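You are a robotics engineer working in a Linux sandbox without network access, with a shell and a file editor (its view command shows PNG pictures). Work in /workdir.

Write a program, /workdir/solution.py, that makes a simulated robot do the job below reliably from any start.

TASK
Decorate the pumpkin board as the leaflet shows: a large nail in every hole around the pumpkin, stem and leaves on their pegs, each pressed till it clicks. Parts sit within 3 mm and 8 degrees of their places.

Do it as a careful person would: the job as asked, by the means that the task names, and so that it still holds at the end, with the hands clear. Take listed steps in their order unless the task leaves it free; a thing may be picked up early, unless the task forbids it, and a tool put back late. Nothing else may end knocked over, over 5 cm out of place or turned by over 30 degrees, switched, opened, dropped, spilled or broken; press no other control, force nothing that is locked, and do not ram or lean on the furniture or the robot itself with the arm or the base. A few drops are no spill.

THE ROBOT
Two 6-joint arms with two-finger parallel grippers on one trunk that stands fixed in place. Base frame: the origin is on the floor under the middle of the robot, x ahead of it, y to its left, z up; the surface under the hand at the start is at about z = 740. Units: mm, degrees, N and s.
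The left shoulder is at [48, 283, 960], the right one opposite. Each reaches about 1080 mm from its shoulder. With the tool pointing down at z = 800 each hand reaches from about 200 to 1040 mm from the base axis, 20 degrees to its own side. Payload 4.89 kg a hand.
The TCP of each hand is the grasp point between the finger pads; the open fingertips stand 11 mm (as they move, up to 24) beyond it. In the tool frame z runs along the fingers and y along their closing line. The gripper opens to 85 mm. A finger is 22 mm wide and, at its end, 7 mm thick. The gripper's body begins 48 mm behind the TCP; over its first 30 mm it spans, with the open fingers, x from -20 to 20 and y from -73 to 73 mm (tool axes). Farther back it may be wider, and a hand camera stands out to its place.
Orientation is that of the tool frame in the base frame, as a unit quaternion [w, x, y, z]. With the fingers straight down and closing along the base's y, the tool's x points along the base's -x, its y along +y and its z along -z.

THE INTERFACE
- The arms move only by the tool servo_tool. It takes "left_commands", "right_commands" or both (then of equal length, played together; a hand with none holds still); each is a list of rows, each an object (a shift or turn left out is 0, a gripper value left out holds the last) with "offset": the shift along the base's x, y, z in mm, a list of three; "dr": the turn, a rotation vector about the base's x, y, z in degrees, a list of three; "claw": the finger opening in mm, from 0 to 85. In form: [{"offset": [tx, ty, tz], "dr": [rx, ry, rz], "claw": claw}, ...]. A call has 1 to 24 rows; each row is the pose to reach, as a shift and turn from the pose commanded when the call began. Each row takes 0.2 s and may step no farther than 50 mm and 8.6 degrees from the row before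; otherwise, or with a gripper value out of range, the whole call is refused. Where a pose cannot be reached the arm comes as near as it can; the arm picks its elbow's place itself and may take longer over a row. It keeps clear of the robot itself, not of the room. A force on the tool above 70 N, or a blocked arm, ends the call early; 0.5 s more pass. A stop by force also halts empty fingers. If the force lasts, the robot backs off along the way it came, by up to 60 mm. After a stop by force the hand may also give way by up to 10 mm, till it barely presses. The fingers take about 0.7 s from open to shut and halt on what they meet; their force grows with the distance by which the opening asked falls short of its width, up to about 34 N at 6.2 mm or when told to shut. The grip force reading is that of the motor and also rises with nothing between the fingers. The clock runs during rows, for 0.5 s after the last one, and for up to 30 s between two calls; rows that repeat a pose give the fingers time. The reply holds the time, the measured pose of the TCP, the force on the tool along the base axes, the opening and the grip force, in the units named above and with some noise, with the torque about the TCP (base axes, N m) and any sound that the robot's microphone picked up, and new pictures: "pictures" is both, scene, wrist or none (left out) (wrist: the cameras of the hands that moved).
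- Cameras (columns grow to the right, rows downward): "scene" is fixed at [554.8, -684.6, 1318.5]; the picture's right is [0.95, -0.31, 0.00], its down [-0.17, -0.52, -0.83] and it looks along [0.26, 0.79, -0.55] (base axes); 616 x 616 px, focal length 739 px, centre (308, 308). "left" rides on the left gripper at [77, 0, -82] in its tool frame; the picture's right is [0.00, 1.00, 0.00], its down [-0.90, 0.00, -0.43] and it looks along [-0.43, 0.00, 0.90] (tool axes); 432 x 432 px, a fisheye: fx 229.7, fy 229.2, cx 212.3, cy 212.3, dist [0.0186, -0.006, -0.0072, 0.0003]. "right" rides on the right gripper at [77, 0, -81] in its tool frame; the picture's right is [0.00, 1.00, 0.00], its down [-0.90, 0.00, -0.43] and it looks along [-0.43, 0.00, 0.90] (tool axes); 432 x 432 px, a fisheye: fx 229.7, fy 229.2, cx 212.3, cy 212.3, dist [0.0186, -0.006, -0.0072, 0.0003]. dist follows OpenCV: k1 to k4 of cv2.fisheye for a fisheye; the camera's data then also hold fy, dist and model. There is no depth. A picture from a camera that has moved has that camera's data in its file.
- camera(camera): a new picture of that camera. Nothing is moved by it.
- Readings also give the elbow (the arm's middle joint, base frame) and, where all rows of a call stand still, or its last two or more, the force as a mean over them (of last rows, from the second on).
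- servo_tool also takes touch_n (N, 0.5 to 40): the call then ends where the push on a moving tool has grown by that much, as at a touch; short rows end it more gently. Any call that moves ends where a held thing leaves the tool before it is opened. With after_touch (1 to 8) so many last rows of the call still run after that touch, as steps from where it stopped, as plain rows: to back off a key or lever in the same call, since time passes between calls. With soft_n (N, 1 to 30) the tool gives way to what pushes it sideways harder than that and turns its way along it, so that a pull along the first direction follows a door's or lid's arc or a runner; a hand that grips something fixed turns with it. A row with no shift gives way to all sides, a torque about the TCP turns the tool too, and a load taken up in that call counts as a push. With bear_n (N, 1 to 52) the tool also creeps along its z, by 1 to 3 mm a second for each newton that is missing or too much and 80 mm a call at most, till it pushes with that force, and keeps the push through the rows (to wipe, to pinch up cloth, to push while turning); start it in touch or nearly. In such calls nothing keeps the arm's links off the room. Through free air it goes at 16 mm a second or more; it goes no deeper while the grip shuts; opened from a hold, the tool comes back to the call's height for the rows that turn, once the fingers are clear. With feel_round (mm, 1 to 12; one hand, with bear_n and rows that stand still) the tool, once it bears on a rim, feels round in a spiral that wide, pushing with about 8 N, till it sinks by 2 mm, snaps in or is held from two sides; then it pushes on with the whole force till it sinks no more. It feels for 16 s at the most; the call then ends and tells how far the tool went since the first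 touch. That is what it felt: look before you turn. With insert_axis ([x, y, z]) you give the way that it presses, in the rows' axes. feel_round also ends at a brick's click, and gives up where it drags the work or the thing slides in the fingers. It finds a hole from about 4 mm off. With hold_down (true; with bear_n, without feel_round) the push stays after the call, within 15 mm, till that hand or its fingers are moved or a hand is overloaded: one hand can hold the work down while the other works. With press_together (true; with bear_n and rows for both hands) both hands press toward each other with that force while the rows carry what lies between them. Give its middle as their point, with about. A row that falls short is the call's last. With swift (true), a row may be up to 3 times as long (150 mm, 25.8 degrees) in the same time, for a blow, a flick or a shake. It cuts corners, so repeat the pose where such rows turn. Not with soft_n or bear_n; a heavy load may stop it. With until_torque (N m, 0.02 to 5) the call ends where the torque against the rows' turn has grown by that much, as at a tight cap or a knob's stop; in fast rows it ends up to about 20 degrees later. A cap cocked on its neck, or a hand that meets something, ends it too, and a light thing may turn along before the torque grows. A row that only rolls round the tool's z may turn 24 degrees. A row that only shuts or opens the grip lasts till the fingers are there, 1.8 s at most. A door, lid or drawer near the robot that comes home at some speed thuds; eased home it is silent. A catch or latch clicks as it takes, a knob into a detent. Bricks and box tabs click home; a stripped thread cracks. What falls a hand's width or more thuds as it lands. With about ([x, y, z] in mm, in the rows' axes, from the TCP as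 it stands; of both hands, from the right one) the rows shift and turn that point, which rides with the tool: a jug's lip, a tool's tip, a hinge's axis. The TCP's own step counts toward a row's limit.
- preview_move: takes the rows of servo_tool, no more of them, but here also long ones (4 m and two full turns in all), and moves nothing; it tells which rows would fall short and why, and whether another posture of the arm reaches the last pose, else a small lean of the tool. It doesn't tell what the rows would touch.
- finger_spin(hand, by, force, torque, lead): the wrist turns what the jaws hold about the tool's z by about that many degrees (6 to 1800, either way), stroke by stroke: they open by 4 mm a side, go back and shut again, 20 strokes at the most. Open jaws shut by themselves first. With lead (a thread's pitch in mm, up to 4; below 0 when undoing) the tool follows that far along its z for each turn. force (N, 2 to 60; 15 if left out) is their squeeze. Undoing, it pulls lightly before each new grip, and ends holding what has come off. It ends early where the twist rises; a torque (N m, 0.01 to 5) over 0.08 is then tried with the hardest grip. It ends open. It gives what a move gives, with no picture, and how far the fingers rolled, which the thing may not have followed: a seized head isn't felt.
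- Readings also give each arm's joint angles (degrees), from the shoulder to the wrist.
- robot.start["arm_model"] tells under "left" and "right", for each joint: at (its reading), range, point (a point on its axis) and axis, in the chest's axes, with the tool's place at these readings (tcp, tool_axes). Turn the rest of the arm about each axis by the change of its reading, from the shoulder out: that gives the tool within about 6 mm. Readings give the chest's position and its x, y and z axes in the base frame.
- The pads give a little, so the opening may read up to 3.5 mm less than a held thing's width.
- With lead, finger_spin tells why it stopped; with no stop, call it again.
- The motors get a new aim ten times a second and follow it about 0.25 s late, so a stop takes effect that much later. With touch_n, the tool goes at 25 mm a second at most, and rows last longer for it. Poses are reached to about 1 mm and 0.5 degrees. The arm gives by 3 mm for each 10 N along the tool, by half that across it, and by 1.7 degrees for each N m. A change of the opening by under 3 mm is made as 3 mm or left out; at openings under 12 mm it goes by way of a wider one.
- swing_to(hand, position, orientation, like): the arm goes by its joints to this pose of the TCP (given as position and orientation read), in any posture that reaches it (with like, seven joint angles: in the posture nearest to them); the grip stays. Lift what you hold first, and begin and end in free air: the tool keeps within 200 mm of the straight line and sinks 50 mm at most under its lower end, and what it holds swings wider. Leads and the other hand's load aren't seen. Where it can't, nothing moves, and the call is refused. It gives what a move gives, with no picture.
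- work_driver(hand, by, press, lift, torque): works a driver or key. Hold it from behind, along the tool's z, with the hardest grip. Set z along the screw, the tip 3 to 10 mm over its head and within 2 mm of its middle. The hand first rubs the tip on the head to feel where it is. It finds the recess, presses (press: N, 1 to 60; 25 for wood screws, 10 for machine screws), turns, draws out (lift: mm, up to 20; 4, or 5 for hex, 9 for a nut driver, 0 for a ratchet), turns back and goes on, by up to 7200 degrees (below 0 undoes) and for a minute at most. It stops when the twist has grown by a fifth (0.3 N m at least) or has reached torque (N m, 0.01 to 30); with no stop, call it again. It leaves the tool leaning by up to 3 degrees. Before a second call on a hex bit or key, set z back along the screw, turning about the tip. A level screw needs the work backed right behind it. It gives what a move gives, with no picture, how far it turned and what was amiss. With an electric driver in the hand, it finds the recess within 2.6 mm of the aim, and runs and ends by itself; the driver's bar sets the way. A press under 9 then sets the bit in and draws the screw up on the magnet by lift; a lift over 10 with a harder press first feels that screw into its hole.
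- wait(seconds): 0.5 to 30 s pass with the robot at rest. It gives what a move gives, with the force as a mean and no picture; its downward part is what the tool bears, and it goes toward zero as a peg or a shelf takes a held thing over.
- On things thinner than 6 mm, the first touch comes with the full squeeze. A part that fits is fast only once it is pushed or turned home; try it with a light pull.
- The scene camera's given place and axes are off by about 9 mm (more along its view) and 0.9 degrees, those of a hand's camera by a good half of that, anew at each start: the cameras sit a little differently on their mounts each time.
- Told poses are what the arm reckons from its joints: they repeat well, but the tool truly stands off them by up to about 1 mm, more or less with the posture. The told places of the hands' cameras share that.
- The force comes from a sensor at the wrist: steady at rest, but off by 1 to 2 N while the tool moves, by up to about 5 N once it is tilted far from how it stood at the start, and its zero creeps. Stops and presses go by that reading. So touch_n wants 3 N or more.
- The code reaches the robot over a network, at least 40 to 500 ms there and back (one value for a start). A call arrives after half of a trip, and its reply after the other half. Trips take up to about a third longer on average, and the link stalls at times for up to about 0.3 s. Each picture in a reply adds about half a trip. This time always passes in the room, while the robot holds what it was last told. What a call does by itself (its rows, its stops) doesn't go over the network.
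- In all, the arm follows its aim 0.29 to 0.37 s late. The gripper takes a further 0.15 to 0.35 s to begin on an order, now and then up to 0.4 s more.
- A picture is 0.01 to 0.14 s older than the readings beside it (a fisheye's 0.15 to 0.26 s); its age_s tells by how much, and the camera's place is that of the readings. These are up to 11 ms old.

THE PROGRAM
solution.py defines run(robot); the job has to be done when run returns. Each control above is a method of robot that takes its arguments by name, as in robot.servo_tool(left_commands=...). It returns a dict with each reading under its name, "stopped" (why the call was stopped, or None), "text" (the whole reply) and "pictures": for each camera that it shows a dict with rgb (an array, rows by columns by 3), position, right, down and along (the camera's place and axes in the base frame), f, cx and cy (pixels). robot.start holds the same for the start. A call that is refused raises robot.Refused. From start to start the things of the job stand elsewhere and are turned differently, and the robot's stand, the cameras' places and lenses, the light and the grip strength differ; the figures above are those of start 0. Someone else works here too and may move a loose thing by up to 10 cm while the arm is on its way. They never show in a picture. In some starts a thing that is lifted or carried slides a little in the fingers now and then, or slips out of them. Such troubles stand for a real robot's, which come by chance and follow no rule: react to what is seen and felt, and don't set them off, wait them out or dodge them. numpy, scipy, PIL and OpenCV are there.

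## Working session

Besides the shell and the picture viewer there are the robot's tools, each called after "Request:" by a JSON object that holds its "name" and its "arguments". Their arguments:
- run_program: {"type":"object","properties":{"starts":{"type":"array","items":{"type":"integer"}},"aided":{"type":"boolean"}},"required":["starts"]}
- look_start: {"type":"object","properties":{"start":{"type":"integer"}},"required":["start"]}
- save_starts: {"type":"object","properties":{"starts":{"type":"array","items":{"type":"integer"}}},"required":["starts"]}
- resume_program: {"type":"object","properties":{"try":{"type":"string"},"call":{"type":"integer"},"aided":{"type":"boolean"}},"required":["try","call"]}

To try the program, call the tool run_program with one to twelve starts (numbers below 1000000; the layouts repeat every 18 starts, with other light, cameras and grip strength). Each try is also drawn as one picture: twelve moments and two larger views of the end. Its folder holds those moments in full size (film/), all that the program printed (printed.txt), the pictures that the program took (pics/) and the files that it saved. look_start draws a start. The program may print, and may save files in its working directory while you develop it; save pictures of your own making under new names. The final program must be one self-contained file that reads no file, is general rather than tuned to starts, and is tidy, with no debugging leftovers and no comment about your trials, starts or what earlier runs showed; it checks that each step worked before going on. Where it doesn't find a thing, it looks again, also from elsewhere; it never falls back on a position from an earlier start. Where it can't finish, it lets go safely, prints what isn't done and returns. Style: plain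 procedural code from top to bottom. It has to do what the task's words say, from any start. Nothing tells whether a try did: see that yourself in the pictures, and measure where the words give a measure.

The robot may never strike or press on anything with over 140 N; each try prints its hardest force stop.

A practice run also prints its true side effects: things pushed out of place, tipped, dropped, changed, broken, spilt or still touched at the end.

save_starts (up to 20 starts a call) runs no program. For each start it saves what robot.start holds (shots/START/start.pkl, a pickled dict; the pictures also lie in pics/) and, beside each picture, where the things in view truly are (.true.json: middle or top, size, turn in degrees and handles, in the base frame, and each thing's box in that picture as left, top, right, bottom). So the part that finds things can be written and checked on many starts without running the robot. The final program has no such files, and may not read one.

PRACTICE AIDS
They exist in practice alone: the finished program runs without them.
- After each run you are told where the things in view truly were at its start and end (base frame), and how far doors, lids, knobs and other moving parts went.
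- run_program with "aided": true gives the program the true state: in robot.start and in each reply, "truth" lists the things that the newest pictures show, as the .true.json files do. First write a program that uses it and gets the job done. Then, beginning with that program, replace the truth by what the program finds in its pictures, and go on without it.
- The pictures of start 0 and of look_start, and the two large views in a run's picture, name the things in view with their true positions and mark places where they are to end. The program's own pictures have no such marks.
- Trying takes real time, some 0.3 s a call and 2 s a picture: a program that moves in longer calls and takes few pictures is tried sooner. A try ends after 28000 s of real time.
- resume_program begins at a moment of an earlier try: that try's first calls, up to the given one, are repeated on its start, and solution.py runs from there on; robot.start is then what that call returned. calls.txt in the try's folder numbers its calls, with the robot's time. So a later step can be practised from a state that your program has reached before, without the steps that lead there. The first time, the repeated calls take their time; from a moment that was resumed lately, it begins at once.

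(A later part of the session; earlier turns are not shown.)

```bash
cd /workdir; ls; ls src dev runs; wc -l src/*.py; sed -n 120,400p runs/013_start7/notes.txt
```

```text
__pycache__
dev
pics
runs
shots
solution.py
src
start0
v
dev:
b.sh
cal.pkl
cal1.py
cal2.py
cal7.pkl
conv.py
e1.py
e2.py
e3.py
e4.py
e5.py
e6.py
e7.py
e8.py
e9.py
hook.py
kin.py
lib.py
map0.pkl
map1.pkl
map10.pkl
map11.pkl
map12.pkl
map13.pkl
map14.pkl
map15.pkl
map16.pkl
map17.pkl
map2.pkl
map3.pkl
map4.pkl
map5.pkl
map6.pkl
map7.pkl
map8.pkl
map9.pkl
mk.sh
mont.py
obs.pkl
off.py
p8.sh
par.sh
patcha.pkl
patchb.pkl
rect1.py
t.py
t1.py
t10.py
t11.py
t12.py
t13.py
t14.py
t15.py
t16.py
t17.py
t18.py
t19.py
t2.py
t20.py
t3.py
t4.py
t5.py
t6.py
t7.py
t8.py
t9.py
tail.py
things0.pkl
things1.pkl
things10.pkl
things11.pkl
things12.pkl
things13.pkl
things14.pkl
things15.pkl
things16.pkl
things17.pkl
things2.pkl
things3.pkl
things4.pkl
things5.pkl
things6.pkl
things7.pkl
things8.pkl
things9.pkl
vis.py

runs:
002_start7
003_start7
004_start7
005_start7
006_start7
007_start7
008_start7
009_start7
010_start0
010_start1
010_start2
010_start3
010_start4
010_start5
010_start6
010_start7
010_start8
011_start10
011_start11
011_start12
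011_start13
011_start14
011_start15
011_start16
011_start17
011_start9
012_start2
012_start8
013_start7

src:
00_head.py
10_geom.py
30_board.py
40_map.py
50_things.py
60_plan.py
65_grips.py
70_arm.py
75_survey.py
80_act.py
90_run.py
   44 src/00_head.py
  136 src/10_geom.py
  150 src/30_board.py
  202 src/40_map.py
  257 src/50_things.py
  161 src/60_plan.py
  180 src/65_grips.py
  111 src/70_arm.py
  128 src/75_survey.py
  218 src/80_act.py
   66 src/90_run.py
 1653 total
437 t1090 board [809.37  25.06 269.98] 10
443 t1101 nail 2 yaw 20.00 drop -0.16 ring [ 0.38 -0.52] board [ 0.29 -0.41] 5
445 t1107 probe (0, 0) 2.50 [0.04 0.14]
446 t1113 TEXT heard: snap
446 t1113 pushed 21.00 [ 0.39 -0.09] True [-3.3, -1.4, 17.0]
448 t1118 GOAL 3 right head 50.00 True
452 t1126 look nail [588.72 -68.25 296.23] 0.67 -> [([589.4, -69.3, 295.4], 0.54, 0.53)]
455 t1135 take right head 50.00 180 touched True -0.13 [-0.13 -0.68 -0.4 ]
457 t1138 width 10.40 39.00
460 t1146 board [809.5  25.1 270. ] 9
464 t1156 TROUBLE there is no way to carry the nail
468 t1171 laid [ 560. -280.   60.] -0.50 10.40
470 t1175 GOAL 3 right head 50.00 True
474 t1180 look nail [ 560. -280.   60.] 1.00 -> [([559.1, -281.5, 60.2], 0.66, 0.51)]
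477 t1188 take right head 50.00 180 touched True 0.17 [ 0.63 -0.58 -0.1 ]
479 t1192 width 10.40 38.30
483 t1203 board [809.26  25.03 270.01] 9
487 t1212 TROUBLE there is no way to carry the nail
491 t1227 laid [ 560. -280.   60.] 1.30 10.40
493 t1232 GOAL 3 right head 50.00 True
497 t1236 look nail [ 560. -280.   60.] 1.00 -> [([559.8, -281.3, 60.6], 0.69, 0.55)]
500 t1245 take right head 50.00 180 touched True 0.37 [ 0.32 -0.52  0.1 ]
502 t1248 width 10.40 39.20
506 t1259 board [809.7   24.86 269.96] 9
512 t1271 nail 3 yaw 20.00 drop -0.06 ring [ 0.63 -0.09] board [0.48 0.13] 6
514 t1277 probe (0, 0) 4.50 [-0.23 -0.25]
515 t1283 TEXT heard: snap
515 t1283 pushed 21.00 [0.44 0.14] True [-3.9, -1.0, 16.8]
517 t1287 GOAL 4 right faces 0 False
521 t1294 look nail [ 630.28 -117.94   -1.65] 0.66 -> []
531 t1309 GOAL 4 right shank 10 False
535 t1324 look nail [ 833.59 -264.04  114.04] 0.66 -> [([834.8, -265.6, 112.1], 0.56, 0.34)]
538 t1333 take right shank 10 0 touched True 0.30 [ 0.4  -0.69 -0.07]
540 t1336 width 3.20 33.50
544 t1350 laid [ 560. -280.   60.] -0.50 3.20
546 t1354 GOAL 4 right head 50.00 True
551 t1364 look nail [ 560. -280.   60.] 1.00 -> [([561.9, -278.2, 59.6], 0.7, 0.6)]
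554 t1374 take right head 50.00 180 touched True 0.27 [ 0.19 -0.75 -0.  ]
556 t1377 width 10.40 38.70
560 t1389 board [809.43  25.07 270.  ] 8
566 t1400 nail 4 yaw 20.00 drop 0.54 ring [-0.03 -0.51] board [ 0.21 -0.08] 6
568 t1406 probe (0, 0) 4.50 [ 0.12 -0.3 ]
569 t1411 TEXT heard: snap
569 t1411 pushed 21.00 [0.57 0.07] True [-3.0, -1.7, 16.7]
571 t1416 GOAL 5 left head 50.00 False
576 t1429 look nail [990.41 315.58  25.09] 0.65 -> [([990.6, 315.4, 25.5], 0.66, 0.44)]
579 t1439 take left head 50.00 180 touched True -0.01 [-0.46 -0.48 -0.28]
581 t1442 width 10.80 38.90
585 t1457 laid [520. 120.  40.] -0.50 10.80
587 t1461 GOAL 5 left head 50.00 True
591 t1466 look nail [520. 120.  40.] 1.00 -> [([519.6, 120.2, 39.3], 0.7, 0.55)]
594 t1475 take left head 50.00 180 touched True 0.09 [-0.15 -0.8  -0.18]
596 t1478 width 10.40 38.90
599 t1487 board [810.05  25.14 270.15] 9
605 t1498 nail 5 yaw -30.00 drop -0.45 ring [-0.07 -0.59] board [-0.07 -0.51] 5
607 t1505 probe (0, 0) 4.50 [-0.16 -0.33]
608 t1510 TEXT heard: snap
608 t1510 pushed 21.00 [ 0.46 -0.2 ] True [2.4, 2.0, 16.0]
610 t1514 GOAL 6 left head 50.00 True
614 t1524 look nail [961.89 233.13  20.9 ] 0.64 -> [([962.2, 232.9, 20.7], 0.68, 0.47)]
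617 t1533 take left head 50.00 180 touched True -0.11 [-0.94  0.09 -0.38]
619 t1536 width 10.80 38.70
623 t1547 board [809.97  25.06 270.25] 7
629 t1558 nail 6 yaw -20.00 drop 0.05 ring [-0.57 -0.17] board [-0.57 -0.37] 6
631 t1564 probe (0, 0) 2.40 [ 0.09 -0.03]
632 t1570 TEXT heard: snap stopped in row 24 (left hand): the force on the tool changed by as much as was asked; the commanded pose now lies on the row's line, as far along as the tool got
632 t1570 pushed 12.10 [ 1.11 -0.19] True [4.5, -0.3, 2.6]
634 t1574 GOAL 7 right shank 10 False
639 t1586 look nail [ 931.34 -282.92  103.29] 0.63 -> [([931.6, -283.2, 102.2], 0.6, 0.27)]
642 t1594 take right shank 10 0 touched True 0.40 [-0.17 -0.18  0.03]
644 t1598 width 2.80 32.80
648 t1611 laid [ 560. -280.   60.] -0.50 2.80
650 t1616 GOAL 7 right head 50.00 True
655 t1626 look nail [ 560. -280.   60.] 1.00 -> [([560.6, -277.3, 59.4], 0.65, 0.54)]
658 t1635 take right head 50.00 180 touched True 0.37 [-0.3  -0.77  0.1 ]
660 t1639 width 10.40 39.00
664 t1649 board [809.47  25.19 270.03] 5
670 t1660 nail 7 yaw 20.00 drop 0.34 ring [-0.28 -0.19] board [-0.13  0.2 ] 4
672 t1666 probe (0, 0) 4.50 [-0.4  -0.15]
673 t1672 TEXT heard: snap
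673 t1672 pushed 21.00 [0.21 0.05] True [-3.7, -3.1, 16.2]
675 t1676 GOAL 8 left shank 10 False
680 t1689 look nail [900.3  293.99  39.92] 0.62 -> [([899.9, 293.3, 39.7], 0.52, 0.66)]
683 t1698 take left shank 10 180 touched True -0.29 [-0.19 -0.16 -0.65]
685 t1701 width 2.80 33.30
689 t1716 laid [520. 120.  40.] -0.50 2.80
691 t1720 GOAL 8 left head 50.00 True
695 t1725 look nail [520. 120.  40.] 1.00 -> [([521.0, 119.9, 40.5], 0.74, 0.56)]
698 t1734 take left head 50.00 180 touched True 0.19 [-0.73 -0.18 -0.08]
700 t1738 width 10.40 38.90
703 t1746 board [809.93  24.9  270.16] 5
709 t1757 nail 8 yaw -20.00 drop -0.35 ring [ 0.04 -0.07] board [ 0.   -0.18] 4
711 t1764 probe (0, 0) 4.50 [-0.47  0.05]
712 t1769 TEXT heard: snap
712 t1769 pushed 21.00 [-0.31 -0.1 ] True [2.4, 1.8, 17.1]
714 t1774 GOAL 9 left head 50.00 True
718 t1782 look nail [603.96 177.71  90.4 ] 0.61 -> [([603.9, 178.4, 90.2], 0.74, 0.4)]
721 t1790 take left head 50.00 180 touched True -0.01 [-0.87 -0.36 -0.28]
723 t1794 width 10.40 38.60
726 t1801 board [809.71  24.73 270.2 ] 4
732 t1813 nail 9 yaw -20.00 drop -0.25 ring [0.07 0.22] board [0.15 0.11] 3
734 t1819 probe (0, 0) 4.50 [-0.8  -0.45]
735 t1825 TEXT heard: snap stopped in row 21 (left hand): the force on the tool changed by as much as was asked; the commanded pose now lies on the row's line, as far along as the tool got
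735 t1825 pushed 12.40 [-0.28  0.16] True [3.1, -0.1, 1.0]
737 t1829 GOAL 10 left head 50.00 True
741 t1838 look nail [860.74 357.23  40.1 ] 0.58 -> [([860.7, 356.9, 39.7], 0.65, 0.36)]
744 t1846 take left head 50.00 180 touched True 0.19 [-0.51 -0.32 -0.08]
746 t1850 width 10.80 38.40
750 t1861 board [809.77  24.61 270.19] 2
756 t1872 nail 10 yaw -10.00 drop 0.15 ring [0.05 0.41] board [-0.04  0.34] 2
758 t1878 probe (0, 0) 2.40 [-0.6  -0.07]
759 t1884 TEXT heard: snap
759 t1884 pushed 21.00 [-0.38 -0.14] True [3.4, 1.0, 17.9]
761 t1889 GOAL 11 left shank 0 False
765 t1896 look nail [523.08 -33.26  49.35] 0.53 -> [([523.5, -32.6, 48.8], 0.66, 0.51)]
768 t1905 take left shank 0 0 touched True -0.15 [-1.07 -0.56 -0.51]
770 t1909 width 3.20 33.20
774 t1921 laid [580. 140.  40.] -0.50 3.20
776 t1925 GOAL 11 left head 50.00 True
781 t1936 look nail [580. 140.  40.] 1.00 -> [([580.2, 140.2, 39.0], 0.63, 0.6)]
784 t1945 take left head 50.00 180 touched True 0.29 [-0.8  -0.2   0.02]
786 t1948 width 10.40 38.60
790 t1959 board [809.57  24.89 270.21] 3
796 t1970 nail 11 yaw -40.00 drop -0.15 ring [-0.11  0.19] board [-0.02  0.09] 2
798 t1976 probe (0, 0) 4.50 [-0.17 -1.01]
799 t1981 TEXT heard: snap
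799 t1981 pushed 21.00 [-0.03 -0.25] True [2.4, 0.7, 17.7]
801 t1986 GOAL 12 right faces 0 False
806 t1998 look nail [ 817.6  -129.92  166.94] 0.50 -> [([817.6, -130.1, 166.7], 0.63, 0.48)]
809 t2008 take right faces 0 90 touched False 0.00 [-0.26 -0.75 -0.05]
810 t2010 width 2.00 32.10
815 t2030 laid [ 560. -280.   60.] -0.50 2.00
817 t2035 GOAL 12 right head 50.00 True
822 t2048 look nail [ 560. -280.   60.] 1.00 -> [([561.1, -279.8, 59.0], 0.65, 0.45)]
825 t2057 take right head 50.00 180 touched True 0.37 [-0.9  -0.35  0.1 ]
827 t2060 width 10.40 39.00
831 t2072 board [809.67  24.68 270.25] {}
837 t2083 nail 12 yaw 80.00 drop 1.64 ring [0.08 0.52] board [0.09 0.58] 4
839 t2089 probe (0, 0) 4.50 [-0.57  0.03]
840 t2094 TEXT heard: snap
840 t2094 pushed 21.00 [-0.37  0.07] True [-2.6, -1.3, 17.8]
842 t2099 GOAL 13 right head 50.00 True
846 t2107 look nail [728.63 180.52  -0.76] 0.50 -> [([728.8, 188.3, 1.6], 0.42, 0.56)]
849 t2118 take right head 50.00 180 touched True 0.17 [-0.85 -0.77 -0.1 ]
851 t2122 width 0.00 31.60
853 t2126 GOAL 13 right head 50.00 True
857 t2132 look nail [ 632.88 -105.98  334.21] 0.50 -> [([633.9, -106.2, 334.8], 0.56, 0.73)]
860 t2142 take right head 50.00 180 touched True 0.07 [-0.55 -0.53 -0.2 ]
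862 t2146 width 10.40 38.50
866 t2156 board [809.17  24.68 270.24] {}
872 t2168 nail 13 yaw 50.00 drop -0.36 ring [0.37 0.42] board [0.43 0.38] 3
874 t2174 probe (0, 0) 4.50 [-0.92  0.04]
875 t2180 TEXT heard: snap
875 t2180 pushed 21.00 [-0.2   0.12] True [-2.3, -0.6, 16.1]
877 t2184 GOAL 14 right head 50.00 True
881 t2192 look nail [503.11 -49.1  211.1 ] 0.39 -> []
881 t2192 GOAL 14 left head 50.00 True
886 t2204 look nail [882.59 133.69 269.69] 0.39 -> [([910.7, 118.1, 289.9], 0.56, 0.9), ([882.2, 129.8, 270.5], 0.41, 0.33)]
886 t2204 GOAL 14 left head 50.00 True
890 t2211 look nail [733.62 132.82 268.61] 0.36 -> [([732.5, 130.4, 270.5], 0.34, 0.69)]
893 t2222 take left head 50.00 180 touched True -0.11 [-1.25 -0.29 -0.38]
895 t2225 width 0.00 31.40
897 t2229 GOAL 14 left faces 0 False
901 t2236 look nail [712.03 152.05   0.57] 0.36 -> [([731.4, 134.2, 271.1], 0.38, 0.76), ([711.9, 158.3, 360.2], 0.33, 0.36)]
901 t2236 GOAL 14 left head 50.00 True
905 t2244 look nail [835.12 137.71 270.34] 0.35 -> []
905 t2244 GOAL 14 left faces 0 False
910 t2258 look nail [817.46 179.48 174.62] 0.66 -> [([817.6, 179.7, 174.2], 0.66, 0.66), ([795.5, 206.0, 170.8], 0.44, 0.16)]
913 t2269 take left faces 0 90 touched False 0.00 [-0.91 -0.55  0.47]
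914 t2271 width 0.00 29.20
915 t2272 TEXT stopped in row 4 (left hand): the held thing left the tool; the commanded pose is now the measured one
915 t2272 TROUBLE the left hand was stopped on its way
919 t2290 laid [580. 160.  40.] -0.50 0.00
921 t2294 GOAL 14 left head 50.00 True
926 t2307 look nail [580. 160.  40.] 1.00 -> []
936 t2322 GOAL 14 left faces -20 False
940 t2331 look nail [1009.07  264.38   42.71] 0.35 -> [([1009.9, 266.5, 38.4], 0.34, 0.3)]
943 t2339 take left faces -20 270 touched False 0.00 [ 0.24 -0.05  0.11]
944 t2341 width 0.00 31.40
948 t2355 laid [580. 140.  40.] -0.50 0.00
950 t2359 GOAL 15 left head 50.00 True
954 t2366 look nail [580. 140.  40.] 1.00 -> []
964 t2382 GOAL 15 left shank 20 False
968 t2392 look nail [714.06 234.09 357.84] 0.40 -> []
968 t2392 GOAL 15 left shank 0 False
972 t2403 look nail [733.53 -77.12  91.14] 0.33 -> []
972 t2403 GOAL 15 left shank 30 False
977 t2417 look nail [ 820.35 -160.02  203.26] 0.33 -> [([821.1, -160.9, 203.8], 0.43, 0.35)]
980 t2428 take left shank 30 -15 touched True -0.25 [-0.6  -0.26 -0.75]
982 t2431 width 0.00 31.50
987 t2450 laid [580. 140.  40.] -0.50 0.00
989 t2454 GOAL 15 left head 50.00 True
994 t2464 look nail [580. 140.  40.] 1.00 -> []
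1004 t2480 GOAL 15 left shank 20 False
1008 t2489 look nail [713.93 233.82 357.57] 0.39 -> []
1008 t2489 GOAL 15 right shank 10 False
1013 t2503 look nail [ 895.19 -140.48   74.29] 0.32 -> []
1013 t2503 GOAL 15 right head 50.00 True
1018 t2514 look nail [ 707.96 -157.36  250.55] 0.32 -> [([741.4, -152.3, 270.4], 0.49, 0.5), ([711.0, -157.1, 232.1], 0.39, 0.18), ([711.1, -146.3, 1.3], 0.38, 0.23)]
```

```bash
cd /workdir; cat src/00_head.py src/10_geom.py src/30_board.py
```

```text
"""Decorates the pumpkin board: stem, leaves, the right eight nails, then the left eight.

Units are mm, degrees and N. A hand's attitude is (yaw, tilt): yaw about the vertical, tilt about
the fingers' closing line, positive where the hand's camera goes up.
"""
from functools import lru_cache
from itertools import islice

import cv2
import numpy as np
from scipy import ndimage
from scipy.optimize import least_squares
from scipy.spatial.transform import Rotation

HANDS = ('right', 'left')
SIDE = {'right': -1, 'left': 1}
UP = np.array([0.0, 0.0, 1.0])

# The kit, in the board's frame: origin in the board's middle, the stem toward +y.
BOARD_HALF, BOARD_THICK = 125.0, 18.0
HOLES = np.array([
    (26.75, 53.2), (58.44, 44.05), (83.4, 20.77), (96.23, -10.18), (91.62, -43.75), (75.33, -73.31),
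    (45.78, -88.27), (13.99, -94.16), (-19.61, -93.68), (-51.39, -91.79), (-79.91, -73.62),
    (-96.27, -43.92), (-97.33, -10.3), (-82.4, 20.4), (-60.0, 45.38), (-27.31, 54.77)])
PUMPKIN_MIDDLE = np.array([0.0, -20.0])
PUMPKIN_RADII = np.array([
    102.2, 102.0, 101.6, 100.4, 98.3, 96.0, 93.9, 92.9, 88.4, 85.3, 82.0, 82.8, 81.8, 78.4, 74.8,
    73.7, 74.9, 78.7, 83.0, 84.5, 86.6, 90.0, 93.2, 94.7, 95.7, 95.9, 96.9, 98.4, 100.7, 103.0,
    104.8, 105.7, 105.1, 104.8, 103.9, 103.2, 101.8, 99.7, 97.9, 95.5, 89.3, 89.7, 86.4, 82.1, 83.8,
    83.6, 81.5, 83.8, 87.3, 88.2, 88.3, 90.0, 94.8, 97.2, 98.3, 98.6, 99.4, 100.3, 100.9, 101.3])

PART_THICK, PEG_TALL, PEG_HALF = 12.0, 9.0, 4.0
PEGS = {'stem': np.array([-0.5, 73.4]), 'yellow leaf': np.array([-53.4, 82.3]), 'green leaf': np.array([39.6, 85.4])}
STEM_CORNERS = np.array([
    (-14.3, 60.2), (13.5, 60.2), (11.8, 76), (7.8, 93), (0.5, 106.5), (-10.8, 114.5), (-24.5, 112.3),
    (-31.3, 102.4), (-23.5, 97.5), (-16.5, 101.3), (-10.3, 95.2), (-9.7, 79)])
LEAF_ENDS = {'yellow leaf': np.array([(-36.7, 79.5), (-99.5, 92.2)]), 'green leaf': np.array([(22.8, 81.4), (84.8, 96.0)])}
LEAF_HALF_WIDTHS = np.array([0, 8.5, 13.4, 15.8, 16.9, 16.8, 16.4, 14.5, 12.8, 10.2, 7.3, 4.0, 0])
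BLOCK = np.array([(-74, -36), (74, -36), (74, 36), (-74, 36)], float)
SQUARE = np.array([(-1, -1), (1, -1), (1, 1), (-1, 1)], float)
NAIL_LENGTH, HEAD_BACK, HEAD_RADIUS, NAIL_SLOPE, NAIL_STANDS = 39.0, 19.0, 5.5, 6.0, 28.0

S = {}


# ---------------------------------------------------------------- geometry and cameras

def turn(vector):
    return Rotation.from_rotvec(np.asarray(vector, float), degrees=True).as_matrix()


def attitude(yaw, tilt):
    """The tool's axes, as columns."""
    yaw, tilt = np.broadcast_arrays(np.radians(yaw), np.radians(tilt))
    c, s, ct, st = np.cos(yaw), np.sin(yaw), np.cos(tilt), np.sin(tilt)
    rows = [-c * ct, -s, -c * st, -s * ct, c, -s * st, st, 0 * st, -ct]
    return np.stack(rows, -1).reshape(yaw.shape + (3, 3))


def wrap(angle):
    return (angle + 180) % 360 - 180


def along(heading):
    a = np.radians(heading)
    return np.stack([np.cos(a), np.sin(a)], -1)


def heading_of(vector):
    return np.degrees(np.arctan2(vector[1], vector[0]))


def placed(pose, points):
    """Points of a thing's own frame in the base frame; pose is (x, y, yaw)."""
    c, s = along(pose[2])
    return np.asarray(points, float) @ np.array([[c, s], [-s, c]]) + pose[:2]


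def at_height(points, z):
    points = np.asarray(points, float)
    return np.concatenate([points[..., :2], np.zeros_like(points[..., :1]) + np.asarray(z)[..., None]], -1)


def normals_of(outline):
    tangent = np.roll(outline, -1, 0) - np.roll(outline, 1, 0)
    return np.c_[tangent[:, 1], -tangent[:, 0]] / np.linalg.norm(tangent, axis=1)[:, None]


def camera_of(pic, mount=None):
    """The camera's place and axes, corrected for how it truly sits on its mount."""
    mount = S['mount'][pic['hand']] if mount is None else mount
    key = tuple(mount)
    if pic.get('key') != key:
        pic['key'] = key
        pic['camera'] = pic['place'] + pic['axes'] @ mount[:3], pic['axes'] @ turn(mount[3:])
    return pic['camera']


def stretch(pic, angle):
    k, a = pic['dist'], angle * angle
    return 1 + a * (k[0] + a * (k[1] + a * (k[2] + a * k[3])))


def project(pic, points, mount=None):
    place, axes = camera_of(pic, mount)
    q = (np.asarray(points, float) - place) @ axes
    r = np.hypot(q[..., 0], q[..., 1]) + 1e-9
    angle = np.minimum(np.arctan2(r, q[..., 2]), 1.45)
    s = angle * stretch(pic, angle) / r
    return np.stack([pic['cx'] + pic['f'] * s * q[..., 0], pic['cy'] + pic['fy'] * s * q[..., 1]], -1)


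def sample(pic, points, layer='grey', blend=cv2.INTER_LINEAR):
    """A layer of the picture where it shows these points."""
    uv = project(pic, points).astype(np.float32)
    shape = uv.shape[:-1]
    flat = uv.reshape(-1, 2)
    padded = np.concatenate([flat, np.zeros((-len(flat) % 512, 2), np.float32)]).reshape(-1, 512, 2)
    out = cv2.remap(pic[layer], padded, None, blend)
    return out.reshape(-1, *out.shape[2:])[:len(flat)].reshape(shape + out.shape[2:])


def visible(pic, points):
    return sample(pic, points, 'clear', cv2.INTER_NEAREST) > 0


def grid(middle, half, step):
    """A square of points; columns run along x, rows along y."""
    a = np.arange(-round(half / step), round(half / step) + 1) * step
    return np.stack(np.meshgrid(a, a), -1) + middle[:2]


def fingertip(opening):
    return np.sqrt(57.5 ** 2 - (opening / 2 - 5.5) ** 2) - 33.0


def finger_boxes(opening):
    """The fingers and their links as boxes (x0, x1, y0, y1, z0, z1) in the tool frame."""
    y, tip = opening / 2, fingertip(opening)
    boxes = [(-11, 11, y, y + 7, tip - 20, tip), (-12, 12, y, y + 13, tip - 36, tip - 20),
             (-19, 19, y, y + 16, tip - 54, tip - 36), (-14, 14, y + 10, y + 32, -95, tip - 42)]
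    return boxes + [(x0, x1, -y1, -y0, z0, z1) for x0, x1, y0, y1, z0, z1 in boxes]


def corners_of(box):
    return np.array([(x, y, z) for x in box[:2] for y in box[2:4] for z in box[4:]], float)


def hull_of(pic, points):
    return cv2.convexHull(np.round(project(pic, points)).astype(np.int32))


def prepare(raw, hand, position, axes, opening):
    """A picture with its layers, and with the fingers and the lens's rim masked."""
    rgb = np.asarray(raw['rgb'], np.float32)
    u, _, vt = np.linalg.svd(np.array([raw['right'], raw['down'], raw['along']], float).T)
    logs = np.log(cv2.GaussianBlur(rgb, (0, 0), 0.8) + 8)
    pic = dict(hand=hand, place=np.array(raw['position'], float), axes=u @ vt, rgb=rgb, grey=rgb.mean(2),
               warm=1.5 * rgb[..., 0] - 0.5 * rgb[..., 2], hue=logs[..., :2] - logs[..., 1:],
               tool=(position, axes), opening=opening,
               **{k: raw[k] for k in ('f', 'fy', 'cx', 'cy', 'dist')})
    mask_fingers(pic)
    return pic


def mask_fingers(pic):
    position, axes = pic['tool']
    rows, columns = np.indices(pic['grey'].shape)
    hidden = (np.hypot(columns - pic['cx'], rows - pic['cy']) > 1.08 * pic['f']).astype(np.uint8)
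    hidden[[0, -1]] = hidden[:, [0, -1]] = 1
    y = pic['opening'] / 2
    shapes = [corners_of(box) for box in finger_boxes(pic['opening'])]
    shapes.append(corners_of((-25, 25, -75, 75, -90, -66)))
    for side in (-1, 1):
        shapes.append(np.r_[corners_of((-19, 19, side * 5, side * 20, -80, -72)),
                            corners_of((-19, 19, side * y, side * (y + 16), -40, -30))])
    for shape in shapes:
        cv2.fillConvexPoly(hidden, hull_of(pic, shape @ axes.T + position), 1)
    pic['clear'] = 1 - cv2.dilate(hidden, np.ones((7, 7), np.uint8))


# ---------------------------------------------------------------- the board

PUMPKIN = PUMPKIN_MIDDLE + PUMPKIN_RADII[:, None] * along(np.arange(60) * 6.0)
PUMPKIN_NORMALS = normals_of(PUMPKIN)


def board_top(hand):
    return S['table'][hand] + BOARD_THICK


def board_template(yaw, step):
    """+1 where the board is white and -1 on the pumpkin, centred on the pumpkin."""
    half = round(125 / step)
    template = np.zeros((2 * half + 1, 2 * half + 1), np.float32)
    pose = np.array([0, 0, yaw])
    for outline, value in (((BOARD_HALF - 4) * SQUARE, 1), (PUMPKIN, -1)):
        points = placed(pose, outline - PUMPKIN_MIDDLE) / step + half
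        cv2.fillPoly(template, [np.round(points * 16).astype(np.int32)], value, shift=4)
    return template


def search_board(pics, middle, half, yaws, step=3.0):
    """The pose at which the pictures look most like the board, and the correlation there."""
    points = grid(middle, half + 125, step)
    total, weight = np.zeros(points.shape[:2], np.float32), np.zeros(points.shape[:2], np.float32)
    for pic in pics:
        surface = at_height(points, board_top(pic['hand']))
        near = (np.linalg.norm(surface - pic['place'], axis=-1) / 300).astype(np.float32) ** -8
        near *= visible(pic, surface)
        total += near * np.log(sample(pic, surface) + 10)
        weight += near
    seen = (weight > 0).astype(np.float32)
    image = total / (weight + 1e-12)
    best = (-1.0, None)
    for yaw in yaws:
        template = board_template(yaw, step)
        area = np.abs(template)
        n, t, i, ii, it = (cv2.matchTemplate(a, b, cv2.TM_CCORR) for a, b in (
            (seen, area), (seen, template), (image, area), (image * image, area), (image, template)))
        n = np.maximum(n, 1)
        spread = np.maximum(n - t * t / n, 0.25 * area.sum()) * np.maximum(ii - i * i / n, 0.01 * n)
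        score = (it - i * t / n) / np.sqrt(spread)
        row, column = np.unravel_index(score.argmax(), score.shape)
        if score[row, column] > best[0]:
            centre = points[row + len(template) // 2, column + len(template) // 2]
            best = score[row, column], np.r_[placed(np.r_[centre, yaw], -PUMPKIN_MIDDLE), yaw]
    return best[1], best[0]


def edge_offsets(pic, points, normals, z, reach, layer='grey'):
    """How far along each normal the layer rises most steeply, and by how much it rises there."""
    steps = np.arange(-reach - 2.0, reach + 2.01, 0.25)
    line = at_height(points[:, None] + steps[:, None] * normals[:, None], z)
    profile = sample(pic, line, layer, cv2.INTER_CUBIC)
    slope = ndimage.gaussian_filter1d(profile, 2.0, axis=1, order=1)
    k = 8 + slope[:, 8:-8].argmax(1)
    rows = np.arange(len(points))
    a, b, c = slope[rows, k - 1], slope[rows, k], slope[rows, k + 1]
    offset = steps[k] + 0.25 * np.clip(0.5 * (a - c) / np.minimum(a - 2 * b + c, -1e-6), -1, 1)
    rise = profile[rows, k + 8] - profile[rows, k - 8]
    return offset, np.where(visible(pic, line).all(1), rise, np.nan)


def find_ring(pic, point, reach):
    """The middle of an empty hole's ring near the point, or None."""
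    step = 0.25
    r = np.linalg.norm(grid(np.zeros(2), 4.5, step), axis=-1)
    template = cv2.GaussianBlur(np.select([r < 1.7, r < 3.3], [-0.7, 1.0]).astype(np.float32), (0, 0), 2.0)
    z = board_top(pic['hand'])
    patch = at_height(grid(point, reach + 4.5, step), z)
    match = cv2.matchTemplate(sample(pic, patch, 'warm', cv2.INTER_CUBIC), template, cv2.TM_CCOEFF_NORMED)
    row, column = np.unravel_index(match.argmax(), match.shape)
    if match[row, column] < 0.62 or min(row, column) == 0 or max(row, column) == len(match) - 1:
        return None
    around = (match[row, column - 1:column + 2], match[row - 1:row + 2, column])
    fine = np.array([0.5 * (a - c) / (a - 2 * b + c) for a, b, c in around])
    found = patch[row + len(r) // 2, column + len(r) // 2, :2] + step * fine
    return found if visible(pic, at_height(grid(found, 4, 4), z)).all() else None


def fit_board(pic, pose, empty):
    """Fits the board to one picture by the pumpkin's edge and the empty holes' rings.

    Returns the pose and the rings found, or None where the picture doesn't bear the pose out.
    """
    z = board_top(pic['hand'])
    rings = {}
    for reach in (7.0, 4.0, 2.0):
        points, normals = placed(pose, PUMPKIN), placed(np.r_[0, 0, pose[2]], PUMPKIN_NORMALS)
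        offset, rise = edge_offsets(pic, points, normals, z, reach)
        good = np.nan_to_num(rise) > 25
        if good.sum() < 12:
            return None
        target = points + offset[:, None] * normals
        if reach == 2.0:
            rings = {i: find_ring(pic, placed(pose, HOLES[i]), 2.5) for i in empty}
            rings = {i: ring for i, ring in rings.items() if ring is not None}
        start = pose

        def misfit(p):
            edges = ((placed(p, PUMPKIN) - target) * normals).sum(1)[good]
            holes = [4 * (placed(p, HOLES[i]) - ring) for i, ring in rings.items()]
            return np.concatenate([edges, *holes, 0.02 * (p - start)])

        fit = least_squares(misfit, pose, loss='cauchy' if reach < 5 else 'soft_l1', f_scale=0.8)
        pose = fit.x
    agreeing = (np.abs(fit.fun[:good.sum()]) < 1.0).sum()
    if agreeing < max(12, 0.6 * np.isfinite(rise).sum()):
        return None
    return pose, rings


def track_board(pic, pose, empty, reach=24):
    """Like fit_board, from a rougher pose."""
    fit = fit_board(pic, pose, empty)
    if fit is None or np.abs(fit[0] - pose).max() > 3:
        yaws = pose[2] + np.arange(-12, 13, 3.0)
        rough, _ = search_board([pic], placed(pose, PUMPKIN_MIDDLE), reach, yaws, 2.0)
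        fit = fit_board(pic, rough, empty)
    return fit


def adjust_mount(hand, pics, pose):
    """Finds how the hand's camera sits, the table's height and the board's pose from views of the rings."""
    yaws = pose[2] + np.arange(-9, 10, 3.0)
    poses = [search_board([pic], placed(pose, PUMPKIN_MIDDLE), 30, yaws, 2.0)[0] for pic in pics]
    for reach in (10, 6, 3):
        views = []
        for pic, guess in zip(pics, poses):
            rings = {i: find_ring(pic, placed(guess, hole), reach) for i, hole in enumerate(HOLES)}
            rings = {i: ring for i, ring in rings.items() if ring is not None}
            if len(rings) >= 3:
                seen = project(pic, at_height(np.array(list(rings.values())), board_top(hand)))
                views.append((pic, HOLES[list(rings)], seen))
        if len(views) < min(5, len(pics)):
            return None

        def misfit(x):
            gaps = [project(pic, at_height(placed(x[6:9], holes), x[9] + BOARD_THICK), x[:6]) - seen
                    for pic, holes, seen in views]
            return np.r_[np.concatenate(gaps).ravel(), 0.02 * x[:3], 0.2 * x[3:6]]

        fit = least_squares(misfit, np.r_[S['mount'][hand], pose, S['table'][hand]], loss='soft_l1', f_scale=0.3)
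        S['mount'][hand], pose, S['table'][hand] = fit.x[:6], fit.x[6:9], fit.x[9]
        poses = [pose] * len(pics)
        for pic in pics:
            mask_fingers(pic)
    return pose if np.percentile(np.abs(fit.fun), 90) < 0.8 else None
```

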